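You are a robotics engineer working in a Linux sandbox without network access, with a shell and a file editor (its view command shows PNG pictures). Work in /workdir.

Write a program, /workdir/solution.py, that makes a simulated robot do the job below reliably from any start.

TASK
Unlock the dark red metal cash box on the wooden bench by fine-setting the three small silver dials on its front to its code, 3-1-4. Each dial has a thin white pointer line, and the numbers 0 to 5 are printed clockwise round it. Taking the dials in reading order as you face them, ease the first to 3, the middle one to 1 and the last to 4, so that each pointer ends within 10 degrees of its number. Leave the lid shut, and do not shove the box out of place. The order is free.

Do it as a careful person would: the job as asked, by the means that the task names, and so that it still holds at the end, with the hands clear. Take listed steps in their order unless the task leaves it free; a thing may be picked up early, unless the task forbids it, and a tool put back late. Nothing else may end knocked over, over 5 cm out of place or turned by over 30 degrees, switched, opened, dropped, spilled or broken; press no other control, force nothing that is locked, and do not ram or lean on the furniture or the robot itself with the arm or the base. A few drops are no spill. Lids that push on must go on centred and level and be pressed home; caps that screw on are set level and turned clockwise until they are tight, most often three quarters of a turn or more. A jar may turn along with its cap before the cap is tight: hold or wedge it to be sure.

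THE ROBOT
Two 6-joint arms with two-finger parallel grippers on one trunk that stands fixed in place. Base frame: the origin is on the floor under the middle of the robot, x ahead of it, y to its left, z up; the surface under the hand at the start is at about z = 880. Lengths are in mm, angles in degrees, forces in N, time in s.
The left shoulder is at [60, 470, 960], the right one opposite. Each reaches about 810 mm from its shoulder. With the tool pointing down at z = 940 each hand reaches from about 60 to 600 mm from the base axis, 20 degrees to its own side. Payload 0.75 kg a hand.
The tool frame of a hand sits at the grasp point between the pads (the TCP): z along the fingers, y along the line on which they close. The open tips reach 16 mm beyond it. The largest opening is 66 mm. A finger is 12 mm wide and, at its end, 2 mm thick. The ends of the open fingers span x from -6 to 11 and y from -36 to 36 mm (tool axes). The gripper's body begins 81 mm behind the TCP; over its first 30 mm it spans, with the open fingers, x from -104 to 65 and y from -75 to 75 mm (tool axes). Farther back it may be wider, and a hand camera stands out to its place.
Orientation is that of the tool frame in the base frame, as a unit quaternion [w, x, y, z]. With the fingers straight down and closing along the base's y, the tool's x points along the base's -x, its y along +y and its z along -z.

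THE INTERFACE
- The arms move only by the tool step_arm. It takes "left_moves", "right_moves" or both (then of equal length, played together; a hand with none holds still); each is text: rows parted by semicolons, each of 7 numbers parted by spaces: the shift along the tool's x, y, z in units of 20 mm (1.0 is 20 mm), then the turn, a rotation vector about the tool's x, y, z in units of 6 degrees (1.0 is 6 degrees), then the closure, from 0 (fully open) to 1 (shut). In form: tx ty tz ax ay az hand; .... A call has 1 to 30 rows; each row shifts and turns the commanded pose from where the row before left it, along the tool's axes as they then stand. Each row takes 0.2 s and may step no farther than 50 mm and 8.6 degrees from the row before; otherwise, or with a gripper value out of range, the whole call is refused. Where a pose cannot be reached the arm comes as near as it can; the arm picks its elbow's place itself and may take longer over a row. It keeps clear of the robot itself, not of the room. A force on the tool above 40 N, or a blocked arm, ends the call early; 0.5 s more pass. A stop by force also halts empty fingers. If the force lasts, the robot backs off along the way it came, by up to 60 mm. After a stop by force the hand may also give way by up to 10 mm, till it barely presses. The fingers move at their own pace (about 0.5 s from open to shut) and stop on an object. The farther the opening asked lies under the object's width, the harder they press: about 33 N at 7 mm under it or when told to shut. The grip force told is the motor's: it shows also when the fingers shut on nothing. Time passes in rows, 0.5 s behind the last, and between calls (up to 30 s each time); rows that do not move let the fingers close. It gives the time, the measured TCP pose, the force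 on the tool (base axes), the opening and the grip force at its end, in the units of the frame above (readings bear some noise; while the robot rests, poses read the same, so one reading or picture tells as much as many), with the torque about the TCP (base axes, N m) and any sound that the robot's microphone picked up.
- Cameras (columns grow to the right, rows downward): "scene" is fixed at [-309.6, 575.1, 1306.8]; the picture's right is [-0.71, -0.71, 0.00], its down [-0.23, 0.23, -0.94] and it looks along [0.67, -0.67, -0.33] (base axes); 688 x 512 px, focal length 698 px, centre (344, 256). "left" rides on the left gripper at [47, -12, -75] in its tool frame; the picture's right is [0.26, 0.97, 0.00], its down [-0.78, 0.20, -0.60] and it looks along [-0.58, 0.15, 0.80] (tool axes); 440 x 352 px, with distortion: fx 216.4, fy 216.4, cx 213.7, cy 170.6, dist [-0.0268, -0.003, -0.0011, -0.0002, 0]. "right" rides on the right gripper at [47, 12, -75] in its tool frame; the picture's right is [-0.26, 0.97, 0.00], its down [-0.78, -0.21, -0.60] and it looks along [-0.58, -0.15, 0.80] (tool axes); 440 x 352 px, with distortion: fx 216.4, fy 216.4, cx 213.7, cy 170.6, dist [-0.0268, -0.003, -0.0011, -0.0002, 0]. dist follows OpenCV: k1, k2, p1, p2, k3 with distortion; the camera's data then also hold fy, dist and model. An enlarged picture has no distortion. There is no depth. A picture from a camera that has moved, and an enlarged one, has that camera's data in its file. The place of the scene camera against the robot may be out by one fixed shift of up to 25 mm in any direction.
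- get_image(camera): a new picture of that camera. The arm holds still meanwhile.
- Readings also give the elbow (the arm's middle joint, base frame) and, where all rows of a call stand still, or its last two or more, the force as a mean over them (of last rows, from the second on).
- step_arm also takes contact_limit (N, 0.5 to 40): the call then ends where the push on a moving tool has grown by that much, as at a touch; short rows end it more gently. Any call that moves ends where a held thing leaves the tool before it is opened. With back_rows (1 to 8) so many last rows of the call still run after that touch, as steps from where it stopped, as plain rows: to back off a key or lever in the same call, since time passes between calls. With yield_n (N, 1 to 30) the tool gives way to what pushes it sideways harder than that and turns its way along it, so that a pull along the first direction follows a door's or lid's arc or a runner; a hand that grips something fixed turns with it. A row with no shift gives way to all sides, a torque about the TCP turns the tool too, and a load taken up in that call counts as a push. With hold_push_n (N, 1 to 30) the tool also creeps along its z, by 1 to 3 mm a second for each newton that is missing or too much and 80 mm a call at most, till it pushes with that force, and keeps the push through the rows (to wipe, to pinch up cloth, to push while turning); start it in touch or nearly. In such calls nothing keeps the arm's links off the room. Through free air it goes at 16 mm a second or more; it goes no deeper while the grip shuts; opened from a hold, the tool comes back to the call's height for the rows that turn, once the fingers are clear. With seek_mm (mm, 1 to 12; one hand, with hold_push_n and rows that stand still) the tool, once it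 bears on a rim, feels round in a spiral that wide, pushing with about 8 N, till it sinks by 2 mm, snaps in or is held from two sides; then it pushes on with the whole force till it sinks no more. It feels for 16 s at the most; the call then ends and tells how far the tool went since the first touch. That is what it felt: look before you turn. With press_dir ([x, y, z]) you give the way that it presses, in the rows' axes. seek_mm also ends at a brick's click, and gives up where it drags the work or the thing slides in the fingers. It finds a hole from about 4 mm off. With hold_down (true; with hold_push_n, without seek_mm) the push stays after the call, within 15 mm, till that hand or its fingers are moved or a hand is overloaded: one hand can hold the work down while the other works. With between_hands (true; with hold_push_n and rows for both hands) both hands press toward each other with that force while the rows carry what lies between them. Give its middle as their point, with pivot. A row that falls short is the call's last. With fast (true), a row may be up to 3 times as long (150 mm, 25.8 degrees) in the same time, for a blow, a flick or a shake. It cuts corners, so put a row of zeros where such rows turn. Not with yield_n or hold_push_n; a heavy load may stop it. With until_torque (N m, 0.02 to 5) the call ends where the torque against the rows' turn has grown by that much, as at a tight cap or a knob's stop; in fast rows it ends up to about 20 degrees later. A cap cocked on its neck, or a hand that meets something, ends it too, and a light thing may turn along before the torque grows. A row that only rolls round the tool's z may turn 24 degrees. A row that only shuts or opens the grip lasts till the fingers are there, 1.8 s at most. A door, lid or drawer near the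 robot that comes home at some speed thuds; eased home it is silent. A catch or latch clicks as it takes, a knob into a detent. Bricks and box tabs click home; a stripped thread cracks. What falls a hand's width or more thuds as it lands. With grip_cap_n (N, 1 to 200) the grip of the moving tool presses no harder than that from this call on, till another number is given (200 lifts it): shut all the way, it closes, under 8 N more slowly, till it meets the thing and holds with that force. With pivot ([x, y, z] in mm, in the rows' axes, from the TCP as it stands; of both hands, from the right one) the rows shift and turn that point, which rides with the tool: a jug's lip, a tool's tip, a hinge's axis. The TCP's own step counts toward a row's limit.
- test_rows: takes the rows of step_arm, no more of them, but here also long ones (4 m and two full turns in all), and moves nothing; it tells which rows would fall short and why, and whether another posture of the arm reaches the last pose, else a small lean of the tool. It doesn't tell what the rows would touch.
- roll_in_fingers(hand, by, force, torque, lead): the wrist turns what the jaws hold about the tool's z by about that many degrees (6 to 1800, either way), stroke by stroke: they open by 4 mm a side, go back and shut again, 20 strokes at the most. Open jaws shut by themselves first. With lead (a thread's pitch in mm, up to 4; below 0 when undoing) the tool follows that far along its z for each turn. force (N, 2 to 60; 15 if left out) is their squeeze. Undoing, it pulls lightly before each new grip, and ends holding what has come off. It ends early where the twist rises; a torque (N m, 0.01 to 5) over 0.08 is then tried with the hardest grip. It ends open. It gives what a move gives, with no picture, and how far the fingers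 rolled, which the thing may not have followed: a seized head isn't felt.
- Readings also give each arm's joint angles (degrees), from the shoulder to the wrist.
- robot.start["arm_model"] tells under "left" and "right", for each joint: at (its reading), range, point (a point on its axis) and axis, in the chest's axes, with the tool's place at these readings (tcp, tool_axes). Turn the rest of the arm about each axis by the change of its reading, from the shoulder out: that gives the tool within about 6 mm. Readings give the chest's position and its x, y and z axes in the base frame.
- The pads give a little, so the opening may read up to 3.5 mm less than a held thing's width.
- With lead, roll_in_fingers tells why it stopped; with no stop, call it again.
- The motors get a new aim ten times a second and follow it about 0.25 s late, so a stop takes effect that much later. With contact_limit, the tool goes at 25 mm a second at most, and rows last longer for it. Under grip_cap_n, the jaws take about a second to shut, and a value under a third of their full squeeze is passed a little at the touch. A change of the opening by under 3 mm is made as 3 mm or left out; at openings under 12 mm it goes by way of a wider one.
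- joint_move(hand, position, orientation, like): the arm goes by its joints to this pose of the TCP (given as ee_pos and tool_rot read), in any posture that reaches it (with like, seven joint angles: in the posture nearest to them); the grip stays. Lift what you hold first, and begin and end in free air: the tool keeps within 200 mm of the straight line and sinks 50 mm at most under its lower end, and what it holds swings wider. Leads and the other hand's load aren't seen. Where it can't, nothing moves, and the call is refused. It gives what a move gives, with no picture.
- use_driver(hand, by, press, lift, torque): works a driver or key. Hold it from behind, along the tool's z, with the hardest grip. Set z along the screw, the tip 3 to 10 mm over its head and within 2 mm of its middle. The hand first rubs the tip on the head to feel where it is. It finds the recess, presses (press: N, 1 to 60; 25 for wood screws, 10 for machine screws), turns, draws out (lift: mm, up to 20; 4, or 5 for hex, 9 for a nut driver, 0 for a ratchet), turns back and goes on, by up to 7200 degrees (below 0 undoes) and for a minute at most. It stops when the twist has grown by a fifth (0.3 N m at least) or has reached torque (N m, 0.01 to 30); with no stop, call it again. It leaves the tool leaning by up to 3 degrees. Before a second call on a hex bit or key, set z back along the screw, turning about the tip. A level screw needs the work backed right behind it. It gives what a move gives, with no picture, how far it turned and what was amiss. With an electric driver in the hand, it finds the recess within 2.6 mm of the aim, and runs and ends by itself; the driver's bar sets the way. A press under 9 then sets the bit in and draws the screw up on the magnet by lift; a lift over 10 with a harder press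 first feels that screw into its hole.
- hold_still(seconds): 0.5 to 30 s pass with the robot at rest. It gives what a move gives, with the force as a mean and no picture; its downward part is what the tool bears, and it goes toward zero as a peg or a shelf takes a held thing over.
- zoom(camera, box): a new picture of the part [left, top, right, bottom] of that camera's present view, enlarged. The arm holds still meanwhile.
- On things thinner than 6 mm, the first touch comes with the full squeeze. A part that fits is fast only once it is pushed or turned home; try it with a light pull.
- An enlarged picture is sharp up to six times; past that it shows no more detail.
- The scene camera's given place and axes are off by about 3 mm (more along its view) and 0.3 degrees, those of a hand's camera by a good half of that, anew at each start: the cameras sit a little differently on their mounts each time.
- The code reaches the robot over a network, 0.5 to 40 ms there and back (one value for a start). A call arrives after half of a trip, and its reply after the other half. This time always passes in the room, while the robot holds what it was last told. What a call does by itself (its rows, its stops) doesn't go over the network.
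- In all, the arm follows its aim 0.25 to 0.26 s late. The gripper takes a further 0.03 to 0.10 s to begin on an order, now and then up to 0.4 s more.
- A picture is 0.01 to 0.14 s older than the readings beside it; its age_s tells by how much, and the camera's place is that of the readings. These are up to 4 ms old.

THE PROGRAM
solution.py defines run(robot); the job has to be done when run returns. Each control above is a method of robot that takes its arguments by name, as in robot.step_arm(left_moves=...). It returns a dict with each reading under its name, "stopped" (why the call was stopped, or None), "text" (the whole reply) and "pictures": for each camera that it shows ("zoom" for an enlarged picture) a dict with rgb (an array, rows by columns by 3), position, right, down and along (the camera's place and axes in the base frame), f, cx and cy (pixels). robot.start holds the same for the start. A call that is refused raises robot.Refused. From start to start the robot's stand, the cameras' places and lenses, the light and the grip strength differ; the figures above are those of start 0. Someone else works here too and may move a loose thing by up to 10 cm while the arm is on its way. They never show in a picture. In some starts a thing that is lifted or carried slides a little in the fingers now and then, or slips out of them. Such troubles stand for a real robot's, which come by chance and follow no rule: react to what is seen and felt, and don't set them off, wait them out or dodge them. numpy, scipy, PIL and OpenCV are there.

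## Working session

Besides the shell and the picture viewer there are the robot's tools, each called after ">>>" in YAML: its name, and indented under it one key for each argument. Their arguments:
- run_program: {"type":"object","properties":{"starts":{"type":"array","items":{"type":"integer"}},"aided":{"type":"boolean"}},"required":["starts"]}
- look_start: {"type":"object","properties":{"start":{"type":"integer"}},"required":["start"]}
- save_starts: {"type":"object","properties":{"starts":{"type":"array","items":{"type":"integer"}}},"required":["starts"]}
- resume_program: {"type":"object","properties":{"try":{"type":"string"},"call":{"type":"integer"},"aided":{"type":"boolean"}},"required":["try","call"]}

Start 0 reads:
clock: 0.0
left_ee_pos: [427.7, 280.7, 1034.7]
left_tool_rot: [-0.005, 0.0, 1.0, 0.002]
left_force: [0.3, -0.3, 0.0]
left_wrist_torque: [0.02, 0.08, 0.03]
left_gripper_width: 66.0
left_grip_force: 0.1
left_joint angles: [27.2, 11.0, 0.0, 80.6, 0.1, 89.0, 27.1]
left_elbow: [162.9, 416.9, 1243.2]
right_ee_pos: [346.0, -74.8, 1034.4]
right_tool_rot: [-0.004, -0.001, 1.0, -0.006]
right_force: [-1.1, -0.9, -1.9]
right_wrist_torque: [0.1, -0.01, -0.02]
right_gripper_width: 66.0
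right_grip_force: 0.1
right_joint angles: [54.1, 27.8, 0.0, 55.2, 0.0, 97.8, 54.0]
right_elbow: [173.1, -314.0, 1197.0]
chest position: [0.1, 0.0, 959.8]
chest axes: [[1.0, 0.0, 0.0], [0.0, 1.0, 0.0], [0.0, 0.0, 1.0]]
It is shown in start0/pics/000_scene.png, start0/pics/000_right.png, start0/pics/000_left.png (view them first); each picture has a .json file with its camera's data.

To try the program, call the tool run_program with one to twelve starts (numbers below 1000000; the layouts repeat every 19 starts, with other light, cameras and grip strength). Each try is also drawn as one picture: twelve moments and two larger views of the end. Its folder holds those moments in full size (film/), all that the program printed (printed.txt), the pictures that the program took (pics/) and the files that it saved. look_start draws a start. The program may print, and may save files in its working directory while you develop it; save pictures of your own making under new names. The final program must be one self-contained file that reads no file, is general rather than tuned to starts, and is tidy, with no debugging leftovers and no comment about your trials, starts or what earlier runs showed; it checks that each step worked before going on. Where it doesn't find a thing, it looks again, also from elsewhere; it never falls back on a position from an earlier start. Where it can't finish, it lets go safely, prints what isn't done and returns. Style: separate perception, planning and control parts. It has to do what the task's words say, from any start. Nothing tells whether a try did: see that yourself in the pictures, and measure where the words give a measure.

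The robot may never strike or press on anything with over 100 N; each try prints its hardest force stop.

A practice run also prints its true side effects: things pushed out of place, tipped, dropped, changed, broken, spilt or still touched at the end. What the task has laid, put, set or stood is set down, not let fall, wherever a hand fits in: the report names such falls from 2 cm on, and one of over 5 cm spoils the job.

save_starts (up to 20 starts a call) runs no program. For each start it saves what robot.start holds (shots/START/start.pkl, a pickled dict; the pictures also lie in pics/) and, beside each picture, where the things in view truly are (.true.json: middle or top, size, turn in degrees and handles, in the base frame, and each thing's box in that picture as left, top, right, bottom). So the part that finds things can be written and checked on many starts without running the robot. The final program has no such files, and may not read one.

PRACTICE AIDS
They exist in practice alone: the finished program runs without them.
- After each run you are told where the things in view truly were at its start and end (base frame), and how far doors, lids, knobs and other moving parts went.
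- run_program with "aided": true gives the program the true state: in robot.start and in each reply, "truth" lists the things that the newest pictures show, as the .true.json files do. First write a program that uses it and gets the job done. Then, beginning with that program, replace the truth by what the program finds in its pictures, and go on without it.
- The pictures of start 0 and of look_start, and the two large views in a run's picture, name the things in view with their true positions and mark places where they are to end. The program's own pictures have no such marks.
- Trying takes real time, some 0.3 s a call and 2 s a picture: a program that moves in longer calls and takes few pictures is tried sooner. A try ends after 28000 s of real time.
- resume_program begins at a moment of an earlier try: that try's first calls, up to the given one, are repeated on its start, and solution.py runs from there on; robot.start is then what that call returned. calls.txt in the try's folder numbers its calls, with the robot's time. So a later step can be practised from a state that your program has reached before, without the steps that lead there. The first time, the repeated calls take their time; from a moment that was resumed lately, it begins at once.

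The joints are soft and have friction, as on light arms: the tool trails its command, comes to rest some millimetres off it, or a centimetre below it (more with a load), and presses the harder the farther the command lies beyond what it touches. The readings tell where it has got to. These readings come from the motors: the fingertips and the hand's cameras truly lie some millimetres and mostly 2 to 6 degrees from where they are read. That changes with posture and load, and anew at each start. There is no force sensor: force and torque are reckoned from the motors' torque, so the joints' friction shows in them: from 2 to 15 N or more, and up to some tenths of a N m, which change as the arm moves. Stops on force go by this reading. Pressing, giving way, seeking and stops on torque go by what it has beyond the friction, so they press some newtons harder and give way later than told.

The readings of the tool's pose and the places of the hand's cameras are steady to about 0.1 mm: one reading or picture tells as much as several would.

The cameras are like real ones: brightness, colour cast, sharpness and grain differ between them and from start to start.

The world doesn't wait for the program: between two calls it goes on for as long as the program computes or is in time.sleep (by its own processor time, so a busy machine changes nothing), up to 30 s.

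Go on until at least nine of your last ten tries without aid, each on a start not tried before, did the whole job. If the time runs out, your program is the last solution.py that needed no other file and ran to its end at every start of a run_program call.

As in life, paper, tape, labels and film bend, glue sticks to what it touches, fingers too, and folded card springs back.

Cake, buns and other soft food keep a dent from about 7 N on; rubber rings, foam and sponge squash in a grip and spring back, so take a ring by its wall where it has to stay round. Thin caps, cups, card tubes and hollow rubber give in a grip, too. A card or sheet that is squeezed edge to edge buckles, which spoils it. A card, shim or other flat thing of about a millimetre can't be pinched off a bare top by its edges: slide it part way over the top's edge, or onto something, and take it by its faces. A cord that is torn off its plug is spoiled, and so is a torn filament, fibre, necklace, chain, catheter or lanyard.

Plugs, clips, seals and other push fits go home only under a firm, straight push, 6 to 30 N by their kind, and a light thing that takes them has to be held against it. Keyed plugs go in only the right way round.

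```bash
cd /workdir; ls -laR . | head -50; cat start0/pics/*.json; nproc; free -g; python3 -V
```

```text
.:
total 16
drwxr-xr-x  4 agent agent 4096 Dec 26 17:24 .
drwxr-xr-x 22 root  root  4096 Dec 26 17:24 ..
drwxr-xr-x  2 agent agent 4096 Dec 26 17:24 pics
drwxr-xr-x  3 agent agent 4096 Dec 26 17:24 start0

./pics:
total 8
drwxr-xr-x 2 agent agent 4096 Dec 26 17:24 .
drwxr-xr-x 4 agent agent 4096 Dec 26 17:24 ..

./start0:
total 12
drwxr-xr-x 3 agent agent 4096 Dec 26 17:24 .
drwxr-xr-x 4 agent agent 4096 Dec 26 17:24 ..
drwxr-xr-x 2 agent agent 4096 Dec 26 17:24 pics

./start0/pics:
total 980
drwxr-xr-x 2 agent agent   4096 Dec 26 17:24 .
drwxr-xr-x 3 agent agent   4096 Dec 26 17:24 ..
-rw-r--r-- 1 agent agent    276 Jan  1  1970 000_left.json
-rw-r--r-- 1 agent agent 238817 Jan  1  1970 000_left.png
-rw-r--r-- 1 agent agent    274 Jan  1  1970 000_right.json
-rw-r--r-- 1 agent agent 201242 Jan  1  1970 000_right.png
-rw-r--r-- 1 agent agent    198 Jan  1  1970 000_scene.json
-rw-r--r-- 1 agent agent 535965 Jan  1  1970 000_scene.png
{"position": [381.1, 268.8, 1110.8], "right": [-0.2553, 0.9669, 0.0059], "down": [0.7812, 0.2028, 0.5906], "along": [0.5698, 0.1554, -0.8069], "f": 216.4, "cx": 213.7, "cy": 170.6, "fy": 216.4, "dist": [-0.0268, -0.003, -0.0011, -0.0002, 0], "model": "radial", "age_s": 0.028}{"position": [298.8, -61.0, 1109.4], "right": [0.2537, 0.9672, -0.0124], "down": [0.78, -0.197, 0.5939], "along": [0.572, -0.1604, -0.8044], "f": 216.4, "cx": 213.7, "cy": 170.6, "fy": 216.4, "dist": [-0.0268, -0.003, -0.0011, -0.0002, 0], "model": "radial", "age_s": 0.027}{"position": [-309.6, 575.1, 1306.8], "right": [-0.7075, -0.7068, 0.0], "down": [-0.2316, 0.2318, -0.9448], "along": [0.6677, -0.6684, -0.3276], "f": 698.5, "cx": 344.0, "cy": 256.0, "age_s": 0.074}2
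               total        used        free      shared  buff/cache   available
Mem:               3           0           3           0           0           3
Swap:              0           0           0
Python 3.13.15
```

View /workdir/start0/pics/000_scene.png

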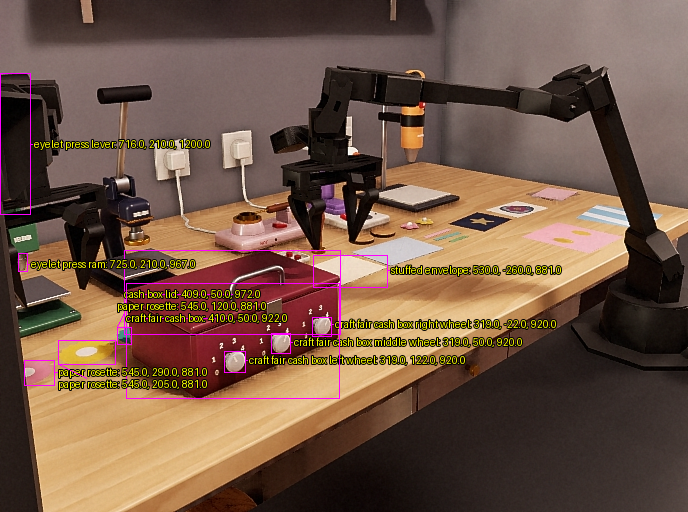

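View /workdir/start0/pics/000_right.png

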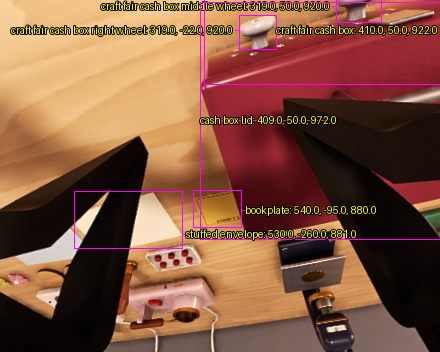

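View /workdir/start0/pics/000_left.png

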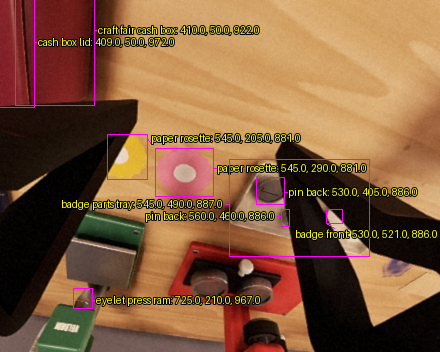

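>>> save_starts:
  starts: [0,1,2,3,4,5,6,7,8,9,10,11,12,13,14,15,16,17,18,19]

```text
shots/0: start.pkl, pics/000_scene.true.json, pics/000_right.true.json, pics/000_left.true.json
shots/1: start.pkl, pics/000_scene.true.json, pics/000_right.true.json, pics/000_left.true.json
shots/2: start.pkl, pics/000_scene.true.json, pics/000_right.true.json, pics/000_left.true.json
shots/3: start.pkl, pics/000_scene.true.json, pics/000_right.true.json, pics/000_left.true.json
shots/4: start.pkl, pics/000_scene.true.json, pics/000_right.true.json, pics/000_left.true.json
shots/5: start.pkl, pics/000_scene.true.json, pics/000_right.true.json, pics/000_left.true.json
shots/6: start.pkl, pics/000_scene.true.json, pics/000_right.true.json, pics/000_left.true.json
shots/7: start.pkl, pics/000_scene.true.json, pics/000_right.true.json, pics/000_left.true.json
shots/8: start.pkl, pics/000_scene.true.json, pics/000_right.true.json, pics/000_left.true.json
shots/9: start.pkl, pics/000_scene.true.json, pics/000_right.true.json, pics/000_left.true.json
shots/10: start.pkl, pics/000_scene.true.json, pics/000_right.true.json, pics/000_left.true.json
shots/11: start.pkl, pics/000_scene.true.json, pics/000_right.true.json, pics/000_left.true.json
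shots/12: start.pkl, pics/000_scene.true.json, pics/000_right.true.json, pics/000_left.true.json
shots/13: start.pkl, pics/000_scene.true.json, pics/000_right.true.json, pics/000_left.true.json
shots/14: start.pkl, pics/000_scene.true.json, pics/000_right.true.json, pics/000_left.true.json
shots/15: start.pkl, pics/000_scene.true.json, pics/000_right.true.json, pics/000_left.true.json
shots/16: start.pkl, pics/000_scene.true.json, pics/000_right.true.json, pics/000_left.true.json
shots/17: start.pkl, pics/000_scene.true.json, pics/000_right.true.json, pics/000_left.true.json
shots/18: start.pkl, pics/000_scene.true.json, pics/000_right.true.json, pics/000_left.true.json
shots/19: start.pkl, pics/000_scene.true.json, pics/000_right.true.json, pics/000_left.true.json
```

```bash
cd /workdir; cat shots/0/pics/000_scene.true.json; echo; python3 -c "
import pickle, pprint
s=pickle.load(open('shots/0/start.pkl','rb'))
for k,v in s.items():
    if k=='pictures':
        for c,p in v.items(): print(c,{a:(b.shape if a=='rgb' else b) for a,b in p.items()})
    else: print(k, repr(v))
"; pip list 2>/dev/null
```

```text
{"time_s": 0.0, "things": [{"name": "craft fair cash box left wheel", "centre": [319.0, 122.0, 920.0], "handles": [[316.0, 122.0, 920.0]], "moves": "turns", "axis": [1.0, 0.0, 0.0], "pivot": [330.0, 122.0, 920.0], "now": 100.0, "shut_open": [0.0, 250.0], "box": [224, 351, 245, 372]}, {"name": "craft fair cash box middle wheel", "centre": [319.0, 50.0, 920.0], "handles": [[316.0, 50.0, 920.0]], "moves": "turns", "axis": [1.0, 0.0, 0.0], "pivot": [330.0, 50.0, 920.0], "now": 150.0, "shut_open": [0.0, 250.0], "box": [271, 333, 290, 353]}, {"name": "craft fair cash box right wheel", "centre": [319.0, -22.0, 920.0], "handles": [[316.0, -22.0, 920.0]], "moves": "turns",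 "axis": [1.0, 0.0, 0.0], "pivot": [330.0, -22.0, 920.0], "now": 150.0, "shut_open": [0.0, 250.0], "box": [312, 317, 331, 336]}, {"name": "cash box lid", "centre": [409.0, 50.0, 972.0], "handles": [[360.0, 50.0, 1003.0]], "moves": "turns", "axis": [0.0, 1.0, 0.0], "pivot": [491.0, 50.0, 966.0], "now": -0.0, "shut_open": [0.0, 100.0], "box": [124, 250, 340, 334]}, {"name": "craft fair cash box", "centre": [410.0, 50.0, 922.0], "size": [240.0, 160.0, 85.0], "yaw": -90.0, "tilt": 0, "foot_top_z": [880.0, 965.0], "box": [126, 283, 339, 398]}, {"name": "paper rosette", "centre": [545.0, 290.0, 881.0], "size": [72.0, 68.0, 2.0], "yaw": -90.0, "tilt": 0, "foot_top_z": [880.0, 881.0], "box": [24, 360, 54, 385]}, {"name": "paper rosette", "centre": [545.0, 205.0, 881.0], "size": [72.0, 68.0, 2.0], "yaw": -90.0, "tilt": 0, "foot_top_z": [880.0, 881.0], "box": [58, 340, 115, 364]}, {"name": "pin back", "centre": [530.0, 405.0, 886.0], "size": [41.0, 39.0, 4.0], "yaw": -90.0, "tilt": 0, "foot_top_z": [884.0, 888.0]}, {"name": "bookplate", "centre": [540.0, -95.0, 880.0], "size": [90.0, 70.0, 1.0], "yaw": -93.0, "tilt": 0, "foot_top_z": [880.0, 881.0]}, {"name": "paper rosette", "centre": [545.0, 120.0, 881.0], "size": [72.0, 68.0, 2.0], "yaw": -90.0, "tilt": 0, "foot_top_z": [880.0, 881.0], "box": [117, 327, 131, 344]}, {"name": "pin back", "centre": [560.0, 460.0, 886.0], "size": [41.0, 39.0, 4.0], "yaw": -90.0, "tilt": 0, "foot_top_z": [884.0, 888.0]}, {"name": "badge parts tray", "centre": [545.0, 490.0, 887.0], "size": [240.0, 110.0, 14.0], "yaw": -90.0, "tilt": 0, "foot_top_z": [880.0, 894.0]}, {"name": "badge front", "centre": [530.0, 521.0, 886.0], "size": [44.0, 42.0, 4.0], "yaw": -90.0, "tilt": 0, "foot_top_z": [884.0, 888.0]}, {"name": "stuffed envelope", "centre": [530.0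, -260.0, 881.0], "size": [150.0, 105.0, 2.0], "yaw": -88.0, "tilt": 0, "foot_top_z": [880.0, 882.0], "box": [313, 255, 387, 287]}, {"name": "eyelet press ram", "centre": [725.0, 210.0, 967.0], "moves": "slides", "axis": [0.0, 0.0, -1.0], "now": -0.5, "shut_open": [0.0, 35.0], "box": [18, 253, 27, 271]}, {"name": "eyelet press lever", "centre": [716.0, 210.0, 1200.0], "handles": [[707.0, 210.0, 1227.0]], "moves": "turns", "axis": [0.0, -1.0, 0.0], "pivot": [767.0, 210.0, 1047.0], "now": -0.0, "shut_open": [0.0, 58.0], "box": [0, 73, 30, 214]}]}
stopped None
text 'clock: 0.0\nleft_ee_pos: [427.7, 280.7, 1034.7]\nleft_tool_rot: [-0.005, 0.0, 1.0, 0.002]\nleft_force: [0.3, -0.3, 0.0]\nleft_wrist_torque: [0.02, 0.08, 0.03]\nleft_gripper_width: 66.0\nleft_grip_force: 0.1\nleft_joint angles: [27.2, 11.0, 0.0, 80.6, 0.1, 89.0, 27.1]\nleft_elbow: [162.9, 416.9, 1243.2]\nright_ee_pos: [346.0, -74.8, 1034.4]\nright_tool_rot: [-0.004, -0.001, 1.0, -0.006]\nright_force: [-1.1, -0.9, -1.9]\nright_wrist_torque: [0.1, -0.01, -0.02]\nright_gripper_width: 66.0\nright_grip_force: 0.1\nright_joint angles: [54.1, 27.8, 0.0, 55.2, 0.0, 97.8, 54.0]\nright_elbow: [173.1, -314.0, 1197.0]\nchest position: [0.1, 0.0, 959.8]\nchest axes: [[1.0, 0.0, 0.0], [0.0, 1.0, 0.0], [0.0, 0.0, 1.0]]'
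clock 0.0
left_ee_pos [427.7, 280.7, 1034.7]
left_tool_rot [-0.005, 0.0, 1.0, 0.002]
left_force [0.3, -0.3, 0.0]
left_wrist_torque [0.02, 0.08, 0.03]
left_gripper_width 66.0
left_grip_force 0.1
left_joint angles [27.2, 11.0, 0.0, 80.6, 0.1, 89.0, 27.1]
left_elbow [162.9, 416.9, 1243.2]
right_ee_pos [346.0, -74.8, 1034.4]
right_tool_rot [-0.004, -0.001, 1.0, -0.006]
right_force [-1.1, -0.9, -1.9]
right_wrist_torque [0.1, -0.01, -0.02]
right_gripper_width 66.0
right_grip_force 0.1
right_joint angles [54.1, 27.8, 0.0, 55.2, 0.0, 97.8, 54.0]
right_elbow [173.1, -314.0, 1197.0]
chest position [0.1, 0.0, 959.8]
chest axes [[1.0, 0.0, 0.0], [0.0, 1.0, 0.0], [0.0, 0.0, 1.0]]
scene {'position': array([-309.6,  575.1, 1306.8]), 'right': array([-0.7075, -0.7068,  0.    ]), 'down': array([-0.2316,  0.2318, -0.9448]), 'along': array([ 0.6677, -0.6684, -0.3276]), 'f': 698.5, 'cx': 344.0, 'cy': 256.0, 'age_s': 0.074, 'rgb': (512, 688, 3)}
right {'position': array([ 298.8,  -61. , 1109.4]), 'right': array([ 0.2537,  0.9672, -0.0124]), 'down': array([ 0.78  , -0.197 ,  0.5939]), 'along': array([ 0.572 , -0.1604, -0.8044]), 'f': 216.4, 'cx': 213.7, 'cy': 170.6, 'fy': 216.4, 'dist': array([-0.0268, -0.003 , -0.0011, -0.0002,  0.    ]), 'model': 'radial', 'age_s': 0.027, 'rgb': (352, 440, 3)}
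left {'position': array([ 381.1,  268.8, 1110.8]), 'right': array([-0.2553,  0.9669,  0.0059]), 'down': array([0.7812, 0.2028, 0.5906]), 'along': array([ 0.5698,  0.1554, -0.8069]), 'f': 216.4, 'cx': 213.7, 'cy': 170.6, 'fy': 216.4, 'dist': array([-0.0268, -0.003 , -0.0011, -0.0002,  0.    ]), 'model': 'radial', 'age_s': 0.028, 'rgb': (352, 440, 3)}
arm_model {'left': {'at': [27.19, 11.05, 0.0, 80.59, 0.11, 88.98, 27.1], 'range': [[-175.0, 175.0], [-104.0, 70.0], [0.0, 0.0], [2.0, 178.0], [-175.0, 175.0], [-105.0, 126.0], [-175.0, 175.0]], 'point': [[60.0, 470.0, -48.0], [60.0, 470.0, 0.0], [60.0, 470.0, 0.0], [163.1, 417.0, 283.0], [341.0, 325.7, 277.3], [429.9, 280.0, 274.4], [428.8, 280.3, 169.7]], 'axis': [[0.0, 0.0, -1.0], [0.457, 0.8895, 0.0], [0.0, 0.0, 0.0], [0.457, 0.8895, 0.0], [-0.8891, 0.4568, 0.0287], [0.4569, 0.8895, -0.0019], [0.0105, -0.0033, 0.9999]], 'slides': [False, False, False, False, False, False, False], 'tcp': [427.8, 280.6, 74.7], 'tool_axes': [[-1.0, 0.0008, 0.0097], [0.0008, 1.0, 0.0033], [-0.0097, 0.0033, -0.9999]]}, 'right': {'at': [54.14, 27.83, 0.0, 55.19, -0.02, 97.77, 53.99], 'range': [[-175.0, 175.0], [-104.0, 70.0], [0.0, 0.0], [2.0, 178.0], [-175.0, 175.0], [-105.0, 126.0], [-175.0, 175.0]], 'point': [[60.0, -470.0, -48.1], [60.0, -470.0, 0.0], [60.0, -470.0, 0.0], [172.9, -313.8, 237.5], [289.2, -152.9, 261.8], [347.4, -72.5, 273.9], [346.5, -73.7, 169.2]], 'axis': [[0.0, 0.0, 1.0], [-0.8104, 0.5859, 0.0], [0.0, 0.0, 0.0], [-0.8104, 0.5859, 0.0], [0.5815, 0.8044, 0.1215], [-0.8104, 0.5859, -0.0003], [-0.0079, -0.0114, -0.9999]], 'slides': [False, False, False, False, False, False, False], 'tcp': [345.9, -74.8, 74.2], 'tool_axes': [[-1.0, -0.0017, 0.0072], [-0.0018, 0.9999, -0.0114], [-0.0071, -0.0114, -0.9999]]}}
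```

```bash
cd /workdir; cat > tab.py <<'E'
import pickle, json, numpy as np, sys
from PIL import Image
ims=[]
for i in range(20):
    s=pickle.load(open(f'shots/{i}/start.pkl','rb'))
    t={}
    for c in ('scene','left','right'):
        for th in json.load(open(f'shots/{i}/pics/000_{c}.true.json'))['things']: t[th['name']]=th
    b=[v for k,v in t.items() if k.endswith('cash box')]
    w=[v for k,v in t.items() if 'wheel' in k]
    p=s['pictures']['scene']
    print(i, [(x['centre'],x['size'],x['yaw'],x['foot_top_z']) for x in b], [(x['centre'],x['now'],x['shut_open']) for x in w])
    print('    cam',p['position'],p['along'],p['f'],'L',s['left_ee_pos'],'R',s['right_ee_pos'], s['chest position'])
    ims.append(p['rgb'])
for k in range(0,20,6):
    g=ims[k:k+6]
    while len(g)<6: g.append(np.zeros_like(ims[0]))
    Image.fromarray(np.vstack([np.hstack(g[:3]),np.hstack(g[3:])])).save(f'pics/m{k}.png')
E
python3 tab.py
```

```text
0 [([410.0, 50.0, 922.0], [240.0, 160.0, 85.0], -90.0, [880.0, 965.0])] [([319.0, 122.0, 920.0], 100.0, [0.0, 250.0]), ([319.0, 50.0, 920.0], 150.0, [0.0, 250.0]), ([319.0, -22.0, 920.0], 150.0, [0.0, 250.0])]
    cam [-309.6  575.1 1306.8] [ 0.6677 -0.6684 -0.3276] 698.5 L [427.7, 280.7, 1034.7] R [346.0, -74.8, 1034.4] [0.1, 0.0, 959.8]
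1 [([460.0, 0.0, 922.0], [240.0, 160.0, 85.0], -90.0, [880.0, 965.0])] [([369.0, 72.0, 920.0], 100.0, [0.0, 250.0]), ([369.0, 0.0, 920.0], 150.0, [0.0, 250.0]), ([369.0, -72.0, 920.0], 150.0, [0.0, 250.0])]
    cam [-260.   472.  1165.3] [ 0.6474 -0.7425 -0.1718] 703.4 L [260.3, 128.5, 1101.8] R [315.0, -161.9, 1035.3] [-0.0, -0.1, 959.9]
2 [([460.0, 50.0, 922.0], [240.0, 160.0, 85.0], -90.0, [880.0, 965.0])] [([369.0, 122.0, 920.0], 100.0, [0.0, 250.0]), ([369.0, 50.0, 920.0], 150.0, [0.0, 250.0]), ([369.0, -22.0, 920.0], 150.0, [0.0, 250.0])]
    cam [-213.8  604.4 1162.8] [ 0.591  -0.7915 -0.1557] 703.4 L [356.1, 219.4, 1056.0] R [283.0, -63.9, 1075.0] [0.0, -0.0, 960.1]
3 [([410.0, 50.0, 922.0], [240.0, 160.0, 85.0], -90.0, [880.0, 965.0])] [([319.0, 122.0, 920.0], 100.0, [0.0, 250.0]), ([319.0, 50.0, 920.0], 150.0, [0.0, 250.0]), ([319.0, -22.0, 920.0], 150.0, [0.0, 250.0])]
    cam [ -63.6 -534.3 1278.9] [ 0.339   0.8796 -0.3339] 703.4 L [406.1, 328.9, 1074.0] R [339.8, -98.2, 1034.4] [-0.0, -0.0, 959.9]
4 [([460.0, 0.0, 922.0], [240.0, 160.0, 85.0], -90.0, [880.0, 965.0])] [([369.0, 72.0, 920.0], 100.0, [0.0, 250.0]), ([369.0, 0.0, 920.0], 150.0, [0.0, 250.0]), ([369.0, -72.0, 920.0], 150.0, [0.0, 250.0])]
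    cam [-270.1 -474.7 1297.1] [ 0.6549  0.6828 -0.3238] 703.4 L [276.5, 88.2, 1077.8] R [315.9, -159.6, 1035.8] [0.1, 0.1, 959.9]
5 [([460.0, 50.0, 922.0], [240.0, 160.0, 85.0], -90.0, [880.0, 965.0])] [([369.0, 122.0, 920.0], 100.0, [0.0, 250.0]), ([369.0, 50.0, 920.0], 150.0, [0.0, 250.0]), ([369.0, -22.0, 920.0], 150.0, [0.0, 250.0])]
    cam [-341.6  493.7 1317.2] [ 0.7647 -0.5515 -0.3332] 703.4 L [401.1, 319.9, 1082.4] R [280.0, -75.8, 1083.2] [-0.2, 0.0, 960.0]
6 [([410.0, 50.0, 922.0], [240.0, 160.0, 85.0], -90.0, [880.0, 965.0])] [([319.0, 122.0, 920.0], 100.0, [0.0, 250.0]), ([319.0, 50.0, 920.0], 150.0, [0.0, 250.0]), ([319.0, -22.0, 920.0], 150.0, [0.0, 250.0])]
    cam [-258.9  577.6 1322.8] [ 0.5229 -0.7702 -0.3651] 703.4 L [331.8, 255.9, 1115.0] R [288.6, -35.5, 1087.1] [0.1, 0.1, 960.2]
7 [([460.0, 0.0, 922.0], [240.0, 160.0, 85.0], -90.0, [880.0, 965.0])] [([369.0, 72.0, 920.0], 100.0, [0.0, 250.0]), ([369.0, 0.0, 920.0], 150.0, [0.0, 250.0]), ([369.0, -72.0, 920.0], 150.0, [0.0, 250.0])]
    cam [-261.6  504.7 1178.3] [ 0.6477 -0.7411 -0.1772] 703.4 L [325.6, 140.0, 1034.9] R [337.1, -107.8, 1033.7] [-0.1, 0.1, 960.0]
8 [([460.0, 50.0, 922.0], [240.0, 160.0, 85.0], -90.0, [880.0, 965.0])] [([369.0, 122.0, 920.0], 100.0, [0.0, 250.0]), ([369.0, 50.0, 920.0], 150.0, [0.0, 250.0]), ([369.0, -22.0, 920.0], 150.0, [0.0, 250.0])]
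    cam [ 330.3  664.7 1305.2] [-0.2213 -0.8845 -0.4106] 703.4 L [296.7, 194.3, 1136.2] R [351.1, -48.9, 1034.1] [-0.1, 0.1, 959.9]
9 [([410.0, 50.0, 922.0], [240.0, 160.0, 85.0], -90.0, [880.0, 965.0])] [([319.0, 122.0, 920.0], 100.0, [0.0, 250.0]), ([319.0, 50.0, 920.0], 150.0, [0.0, 250.0]), ([319.0, -22.0, 920.0], 150.0, [0.0, 250.0])]
    cam [-552.7  785.6 1337.9] [ 0.6752 -0.6896 -0.2618] 703.4 L [348.0, 232.6, 1075.4] R [351.7, -41.1, 1032.4] [0.1, 0.1, 960.0]
10 [([460.0, 0.0, 922.0], [240.0, 160.0, 85.0], -90.0, [880.0, 965.0])] [([369.0, 72.0, 920.0], 100.0, [0.0, 250.0]), ([369.0, 0.0, 920.0], 150.0, [0.0, 250.0]), ([369.0, -72.0, 920.0], 150.0, [0.0, 250.0])]
    cam [-258.2 -459.2 1316.7] [ 0.6408  0.678  -0.3601] 703.4 L [270.3, 105.1, 1093.1] R [323.0, -146.7, 1034.9] [0.2, -0.0, 960.0]
11 [([460.0, 50.0, 922.0], [240.0, 160.0, 85.0], -90.0, [880.0, 965.0])] [([369.0, 122.0, 920.0], 100.0, [0.0, 250.0]), ([369.0, 50.0, 920.0], 150.0, [0.0, 250.0]), ([369.0, -22.0, 920.0], 150.0, [0.0, 250.0])]
    cam [-263.6  479.5 1317.2] [ 0.6647 -0.6508 -0.3669] 703.4 L [370.1, 195.1, 1034.9] R [347.5, -67.3, 1033.2] [-0.1, -0.1, 960.0]
12 [([410.0, 50.0, 922.0], [240.0, 160.0, 85.0], -90.0, [880.0, 965.0])] [([319.0, 122.0, 920.0], 100.0, [0.0, 250.0]), ([319.0, 50.0, 920.0], 150.0, [0.0, 250.0]), ([319.0, -22.0, 920.0], 150.0, [0.0, 250.0])]
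    cam [-560.4  790.7 1305.2] [ 0.6823 -0.6933 -0.232 ] 703.4 L [342.3, 240.4, 1035.8] R [346.7, -71.1, 1034.2] [0.1, 0.2, 960.1]
13 [([460.0, 0.0, 922.0], [240.0, 160.0, 85.0], -90.0, [880.0, 965.0])] [([369.0, 72.0, 920.0], 100.0, [0.0, 250.0]), ([369.0, 0.0, 920.0], 150.0, [0.0, 250.0]), ([369.0, -72.0, 920.0], 150.0, [0.0, 250.0])]
    cam [-116.4 -566.8 1317.9] [ 0.4343  0.8239 -0.3641] 703.4 L [338.1, 107.4, 1034.7] R [314.5, -162.4, 1035.7] [-0.1, -0.1, 960.1]
14 [([460.0, 50.0, 922.0], [240.0, 160.0, 85.0], -90.0, [880.0, 965.0])] [([369.0, 122.0, 920.0], 100.0, [0.0, 250.0]), ([369.0, 50.0, 920.0], 150.0, [0.0, 250.0]), ([369.0, -22.0, 920.0], 150.0, [0.0, 250.0])]
    cam [-215.7  599.2 1228.3] [ 0.5915 -0.7695 -0.241 ] 703.4 L [339.9, 243.9, 1072.1] R [280.8, -71.7, 1059.0] [0.2, 0.0, 959.9]
15 [([410.0, 50.0, 922.0], [240.0, 160.0, 85.0], -90.0, [880.0, 965.0])] [([319.0, 122.0, 920.0], 100.0, [0.0, 250.0]), ([319.0, 50.0, 920.0], 150.0, [0.0, 250.0]), ([319.0, -22.0, 920.0], 150.0, [0.0, 250.0])]
    cam [-111.3 -531.  1239.1] [ 0.4063  0.8712 -0.2755] 703.4 L [294.2, 198.3, 1135.8] R [350.5, -53.7, 1033.1] [-0.2, -0.2, 959.9]
16 [([460.0, 0.0, 922.0], [240.0, 160.0, 85.0], -90.0, [880.0, 965.0])] [([369.0, 72.0, 920.0], 100.0, [0.0, 250.0]), ([369.0, 0.0, 920.0], 150.0, [0.0, 250.0]), ([369.0, -72.0, 920.0], 150.0, [0.0, 250.0])]
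    cam [-274.8 -446.2 1222.9] [ 0.6707  0.7014 -0.2415] 703.4 L [336.6, 111.7, 1035.1] R [337.8, -106.7, 1034.6] [-0.1, 0.0, 960.1]
17 [([460.0, 50.0, 922.0], [240.0, 160.0, 85.0], -90.0, [880.0, 965.0])] [([369.0, 122.0, 920.0], 100.0, [0.0, 250.0]), ([369.0, 50.0, 920.0], 150.0, [0.0, 250.0]), ([369.0, -22.0, 920.0], 150.0, [0.0, 250.0])]
    cam [-558.3  724.6 1279.6] [ 0.7307 -0.6493 -0.211 ] 703.4 L [351.7, 227.2, 1079.6] R [339.3, -100.3, 1033.6] [0.0, 0.1, 960.2]
18 [([460.0, 50.0, 922.0], [240.0, 160.0, 85.0], -90.0, [880.0, 965.0])] [([369.0, 122.0, 920.0], 100.0, [0.0, 250.0]), ([369.0, 50.0, 920.0], 150.0, [0.0, 250.0]), ([369.0, -22.0, 920.0], 150.0, [0.0, 250.0])]
    cam [-185.9  572.8 1236.5] [ 0.5336 -0.8026 -0.2668] 703.4 L [313.5, 166.1, 1081.3] R [286.5, -46.6, 1094.4] [0.0, 0.0, 960.0]
19 [([410.0, 50.0, 922.0], [240.0, 160.0, 85.0], -90.0, [880.0, 965.0])] [([319.0, 122.0, 920.0], 100.0, [0.0, 250.0]), ([319.0, 50.0, 920.0], 150.0, [0.0, 250.0]), ([319.0, -22.0, 920.0], 150.0, [0.0, 250.0])]
    cam [-311.5  499.6 1274.7] [ 0.6619 -0.6819 -0.3113] 703.4 L [300.1, 188.4, 1119.4] R [350.2, -50.3, 1033.4] [-0.0, 0.0, 960.0]
```

View /workdir/pics/m0.png

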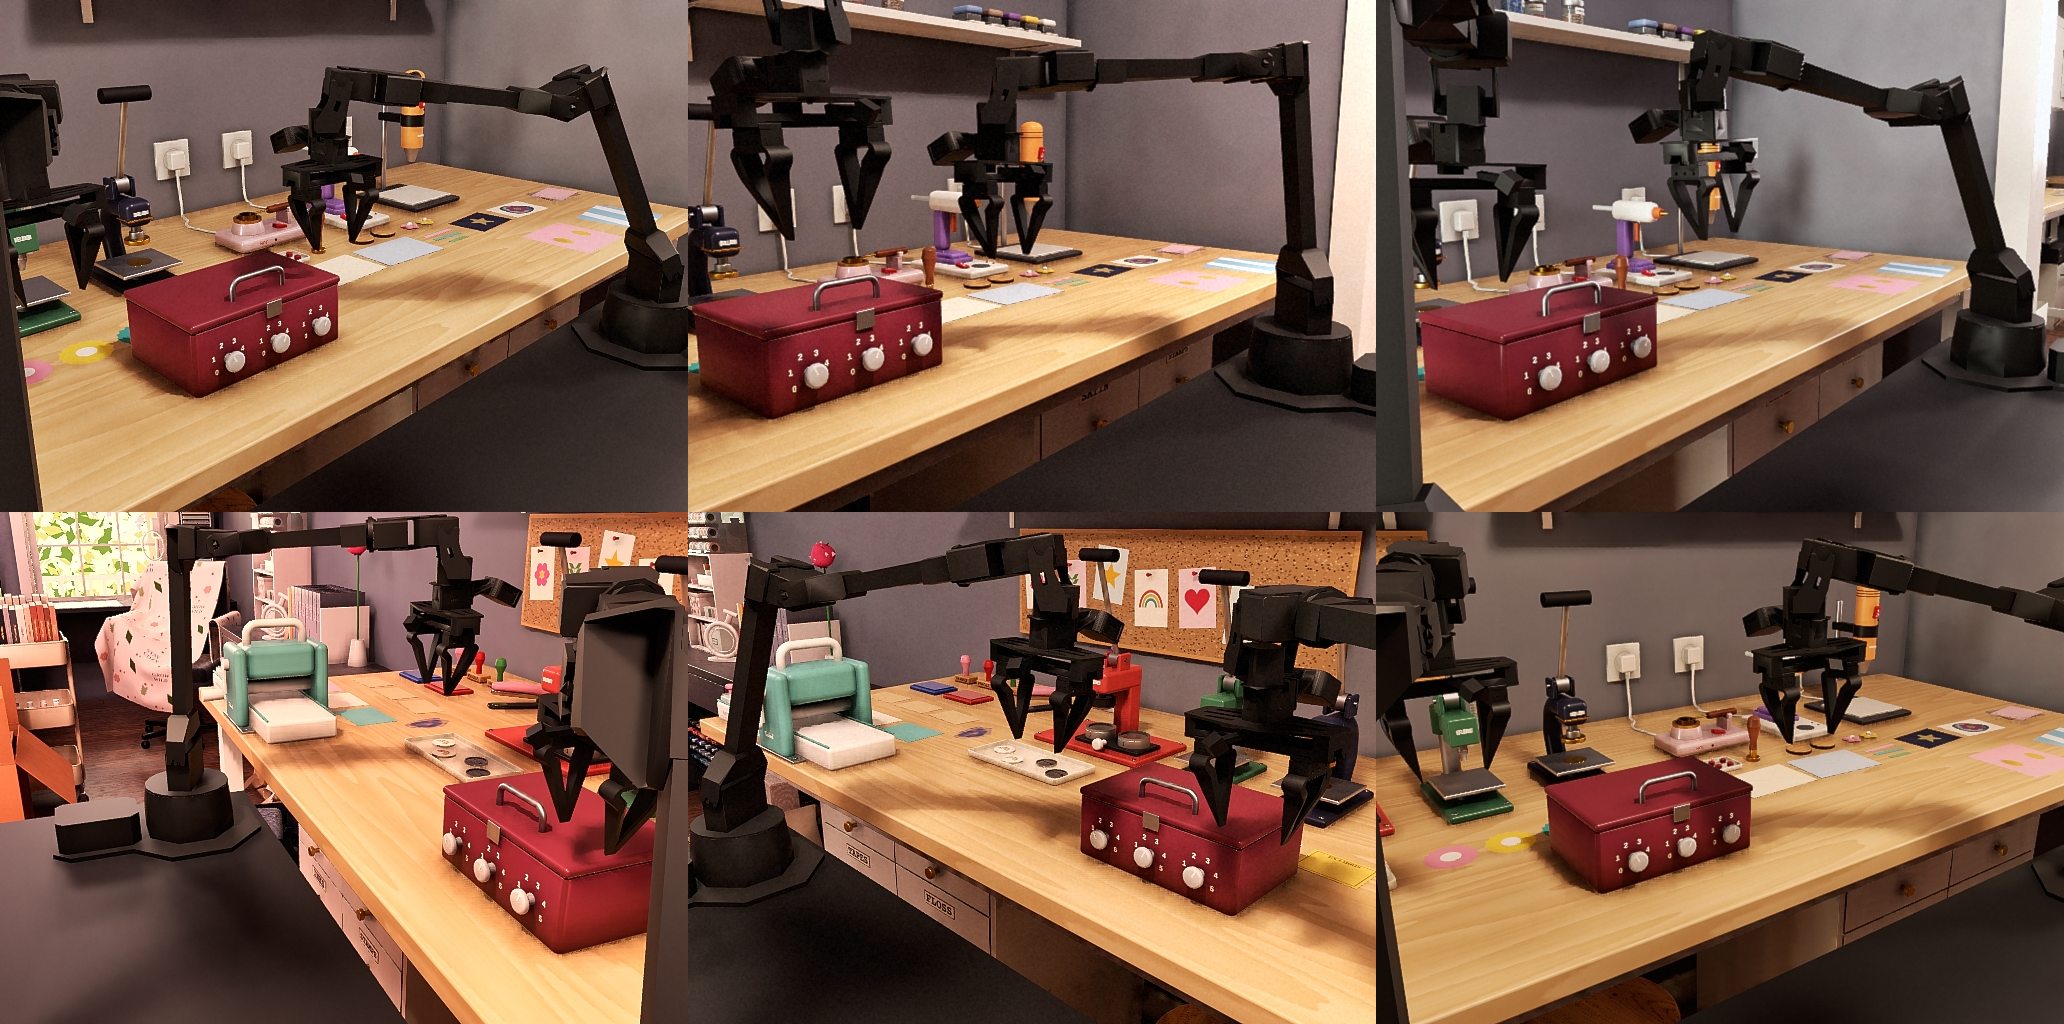

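View /workdir/pics/m6.png

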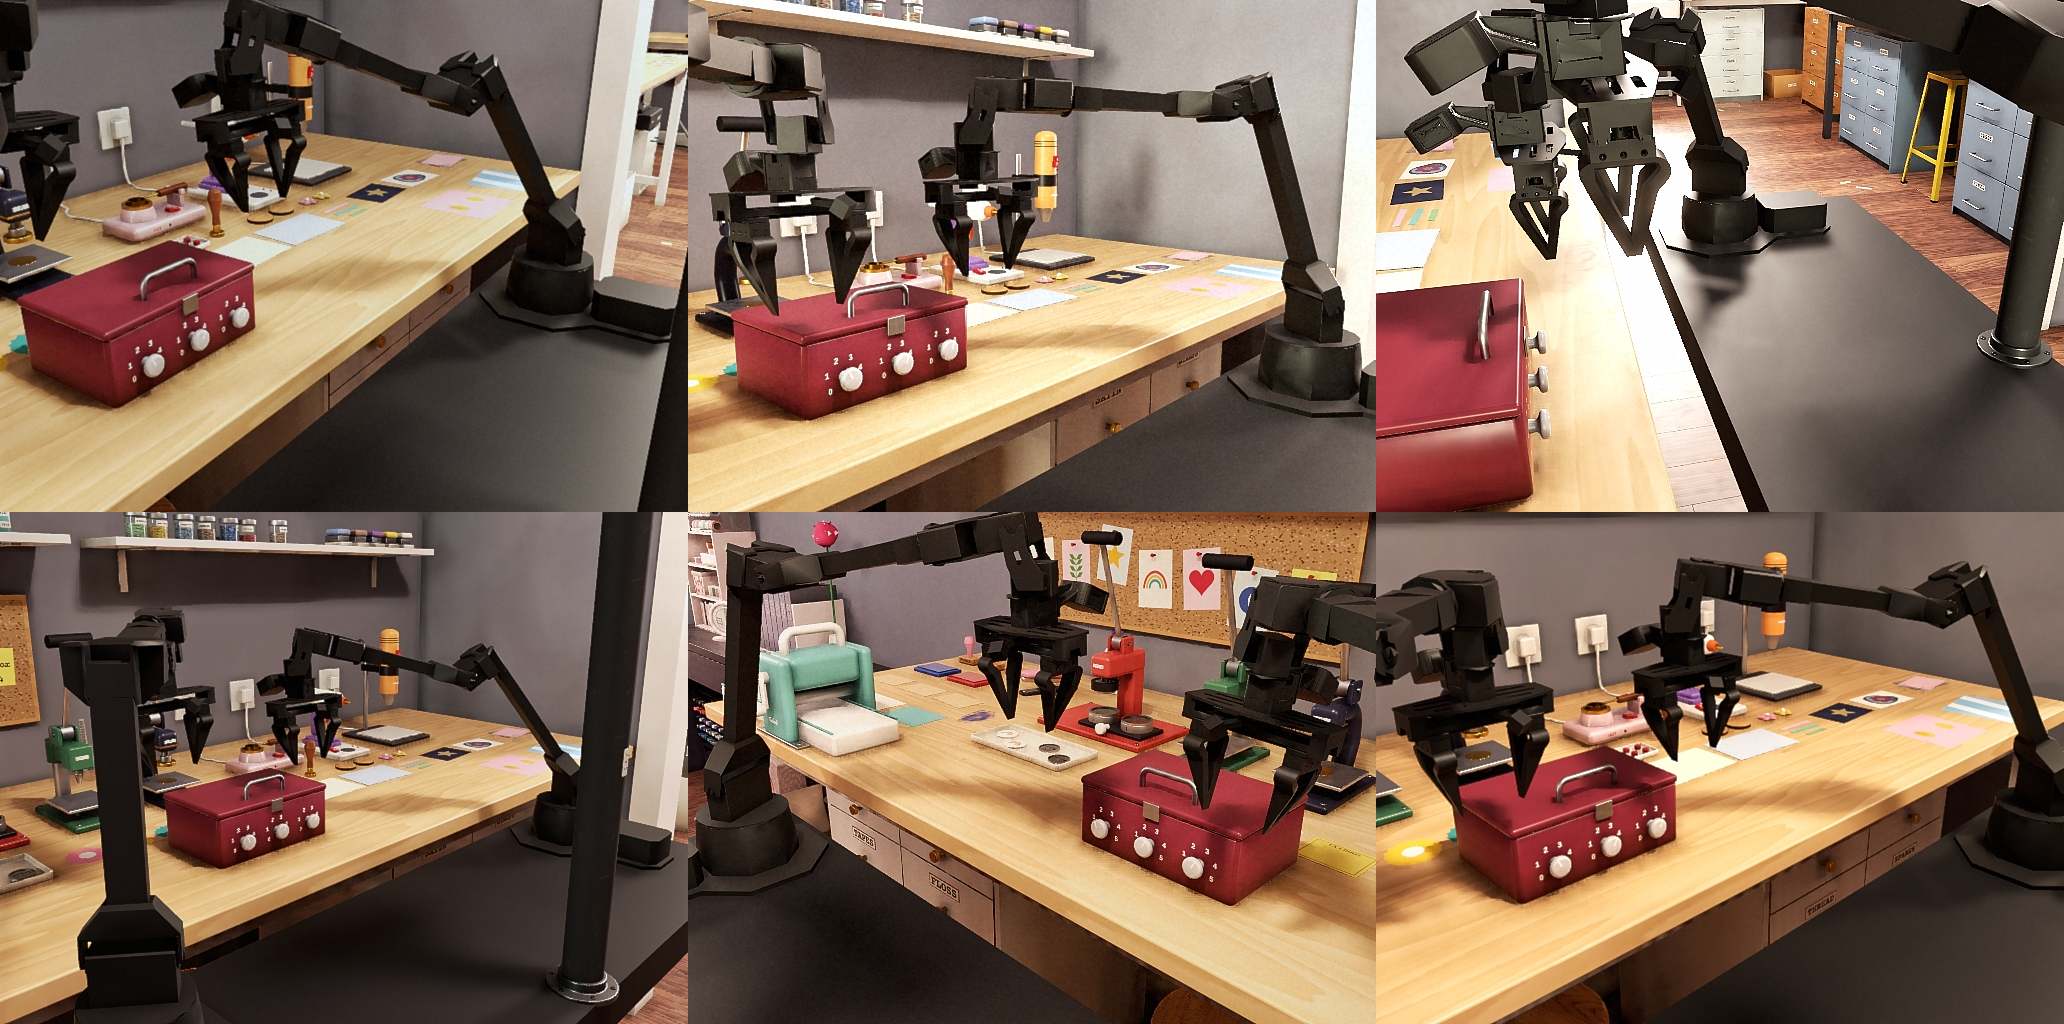

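View /workdir/pics/m12.png

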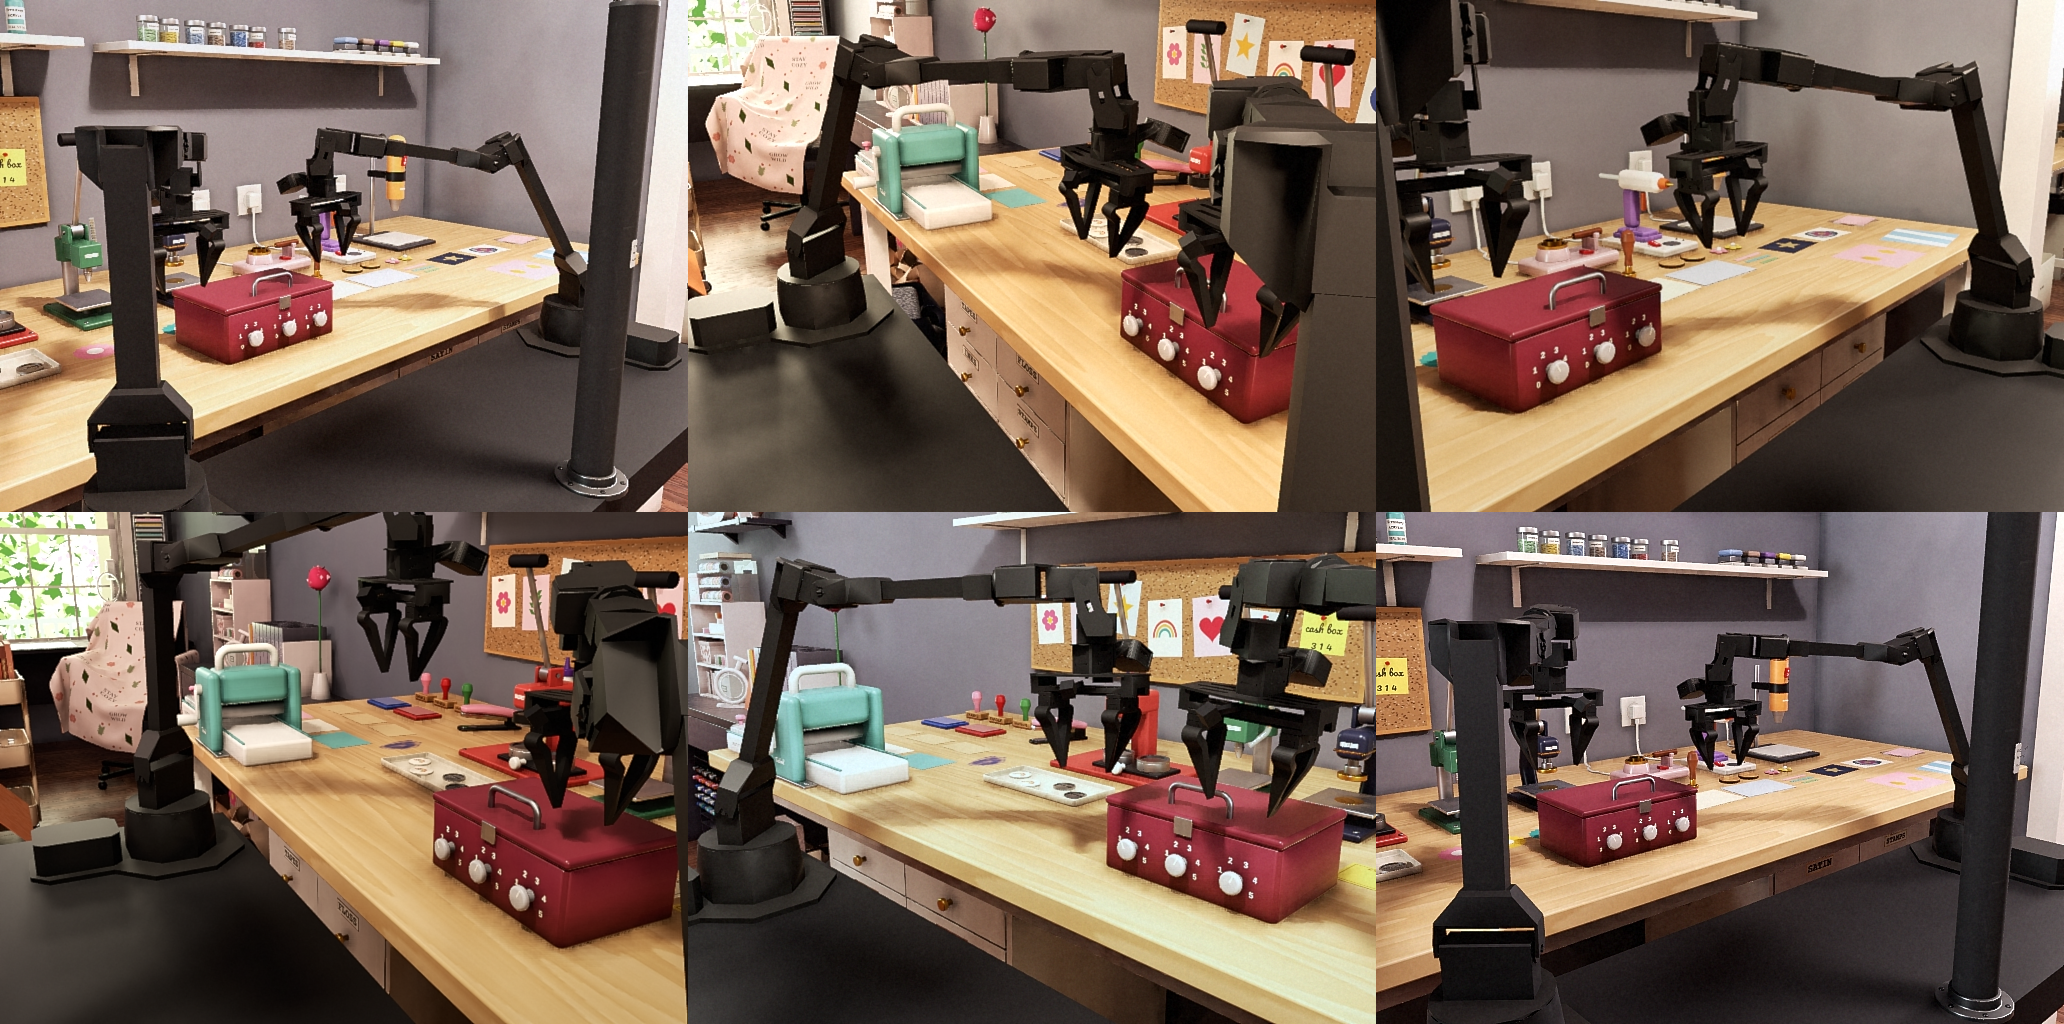

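```bash
cd /workdir; cat > solution.py <<'E'
import numpy as np, pickle
from scipy.spatial.transform import Rotation as Rot
def pose(r,h):
    q=r[h+'_tool_rot']; return np.array(r[h+'_ee_pos'],float), Rot.from_quat([q[1],q[2],q[3],q[0]]).as_matrix()
def tilt(a):
    a=np.radians(a); z=np.array([np.cos(a),0,-np.sin(a)]); y=np.array([0,1.,0]); return np.c_[np.cross(y,z),y,z]
def rows(p0,R0,p1,R1,g=0,mm=25,dg=5):
    rv=Rot.from_matrix(R0.T@R1).as_rotvec()
    n=int(max(1,np.ceil(np.linalg.norm(p1-p0)/mm),np.ceil(np.degrees(np.linalg.norm(rv))/dg)))
    out=[];R=R0
    for i in range(n):
        d=R.T@(p1-p0)/n/20; out.append(' '.join(f'{v:.4f}' for v in [*d,*(np.degrees(rv)/n/6),g])); R=R@Rot.from_rotvec(rv/n).as_matrix()
    return ';'.join(out)
def run(robot):
    log=[]
    T={t['name']:t for t in robot.start['truth']}
    c=np.array(T['craft fair cash box middle wheel']['centre'])
    b=T['craft fair cash box middle wheel']['box']
    u,v=(b[0]+b[2])/2,(b[1]+b[3])/2
    r=robot.zoom(camera='scene',box=[u-70,v-52,u+70,v+52]); log.append(r); print(r['text']); print(r.keys(), {k:{a:(x.shape if a=='rgb' else x) for a,x in p.items()} for k,p in r['pictures'].items()})
    cmd={h:pose(robot.start,h) for h in ('left','right')}
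    def go(h,p,R,g=0):
        p=np.array(p,float)
        r=robot.step_arm(**{h+'_moves':rows(*cmd[h],p,R,g)}); cmd[h]=(p,R)
        pm,Rm=pose(r,h); print(h,'cmd',p,'err',(pm-p).round(1),np.degrees(Rot.from_matrix(Rm@R.T).as_rotvec()).round(2),r['clock'],r['stopped'],r[h+'_force'],r[h+'_joint angles'],list(r['pictures']))
        log.append(r); return r
    r=go('right',[280,-330,1100],tilt(90)); print(r['text'])
    go('left',[c[0]-90,c[1]+100,1080],tilt(70))
    for d in ([-100,0,50],[-60,0,25],[-40,0,15]):
        r=go('left',c+d,tilt(45))
        r=robot.get_image(camera='left'); log.append(r)
        r=robot.zoom(camera='left',box=[110,90,330,266]); log.append(r)
    print({k:{a:(x.shape if a=='rgb' else x) for a,x in p.items()} for k,p in r['pictures'].items()})
    for i in range(3):
        r=robot.step_arm(left_moves='0 0 0 0 0 0 0'); print(r['left_ee_pos'],r['left_tool_rot'])
    for g in (0.4,0.6,1):
        r=robot.step_arm(left_moves=f'0 0 0 0 0 0 {g}'); print(r['left_ee_pos'],r['left_gripper_width'],r['left_grip_force'])
        r=robot.get_image(camera='left'); log.append(r)
    r=robot.zoom(camera='scene',box=[u-70,v-100,u+170,v+80]); log.append(r)
    pickle.dump(log,open('log.pkl','wb'))
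E
```

```text
(no output)
```

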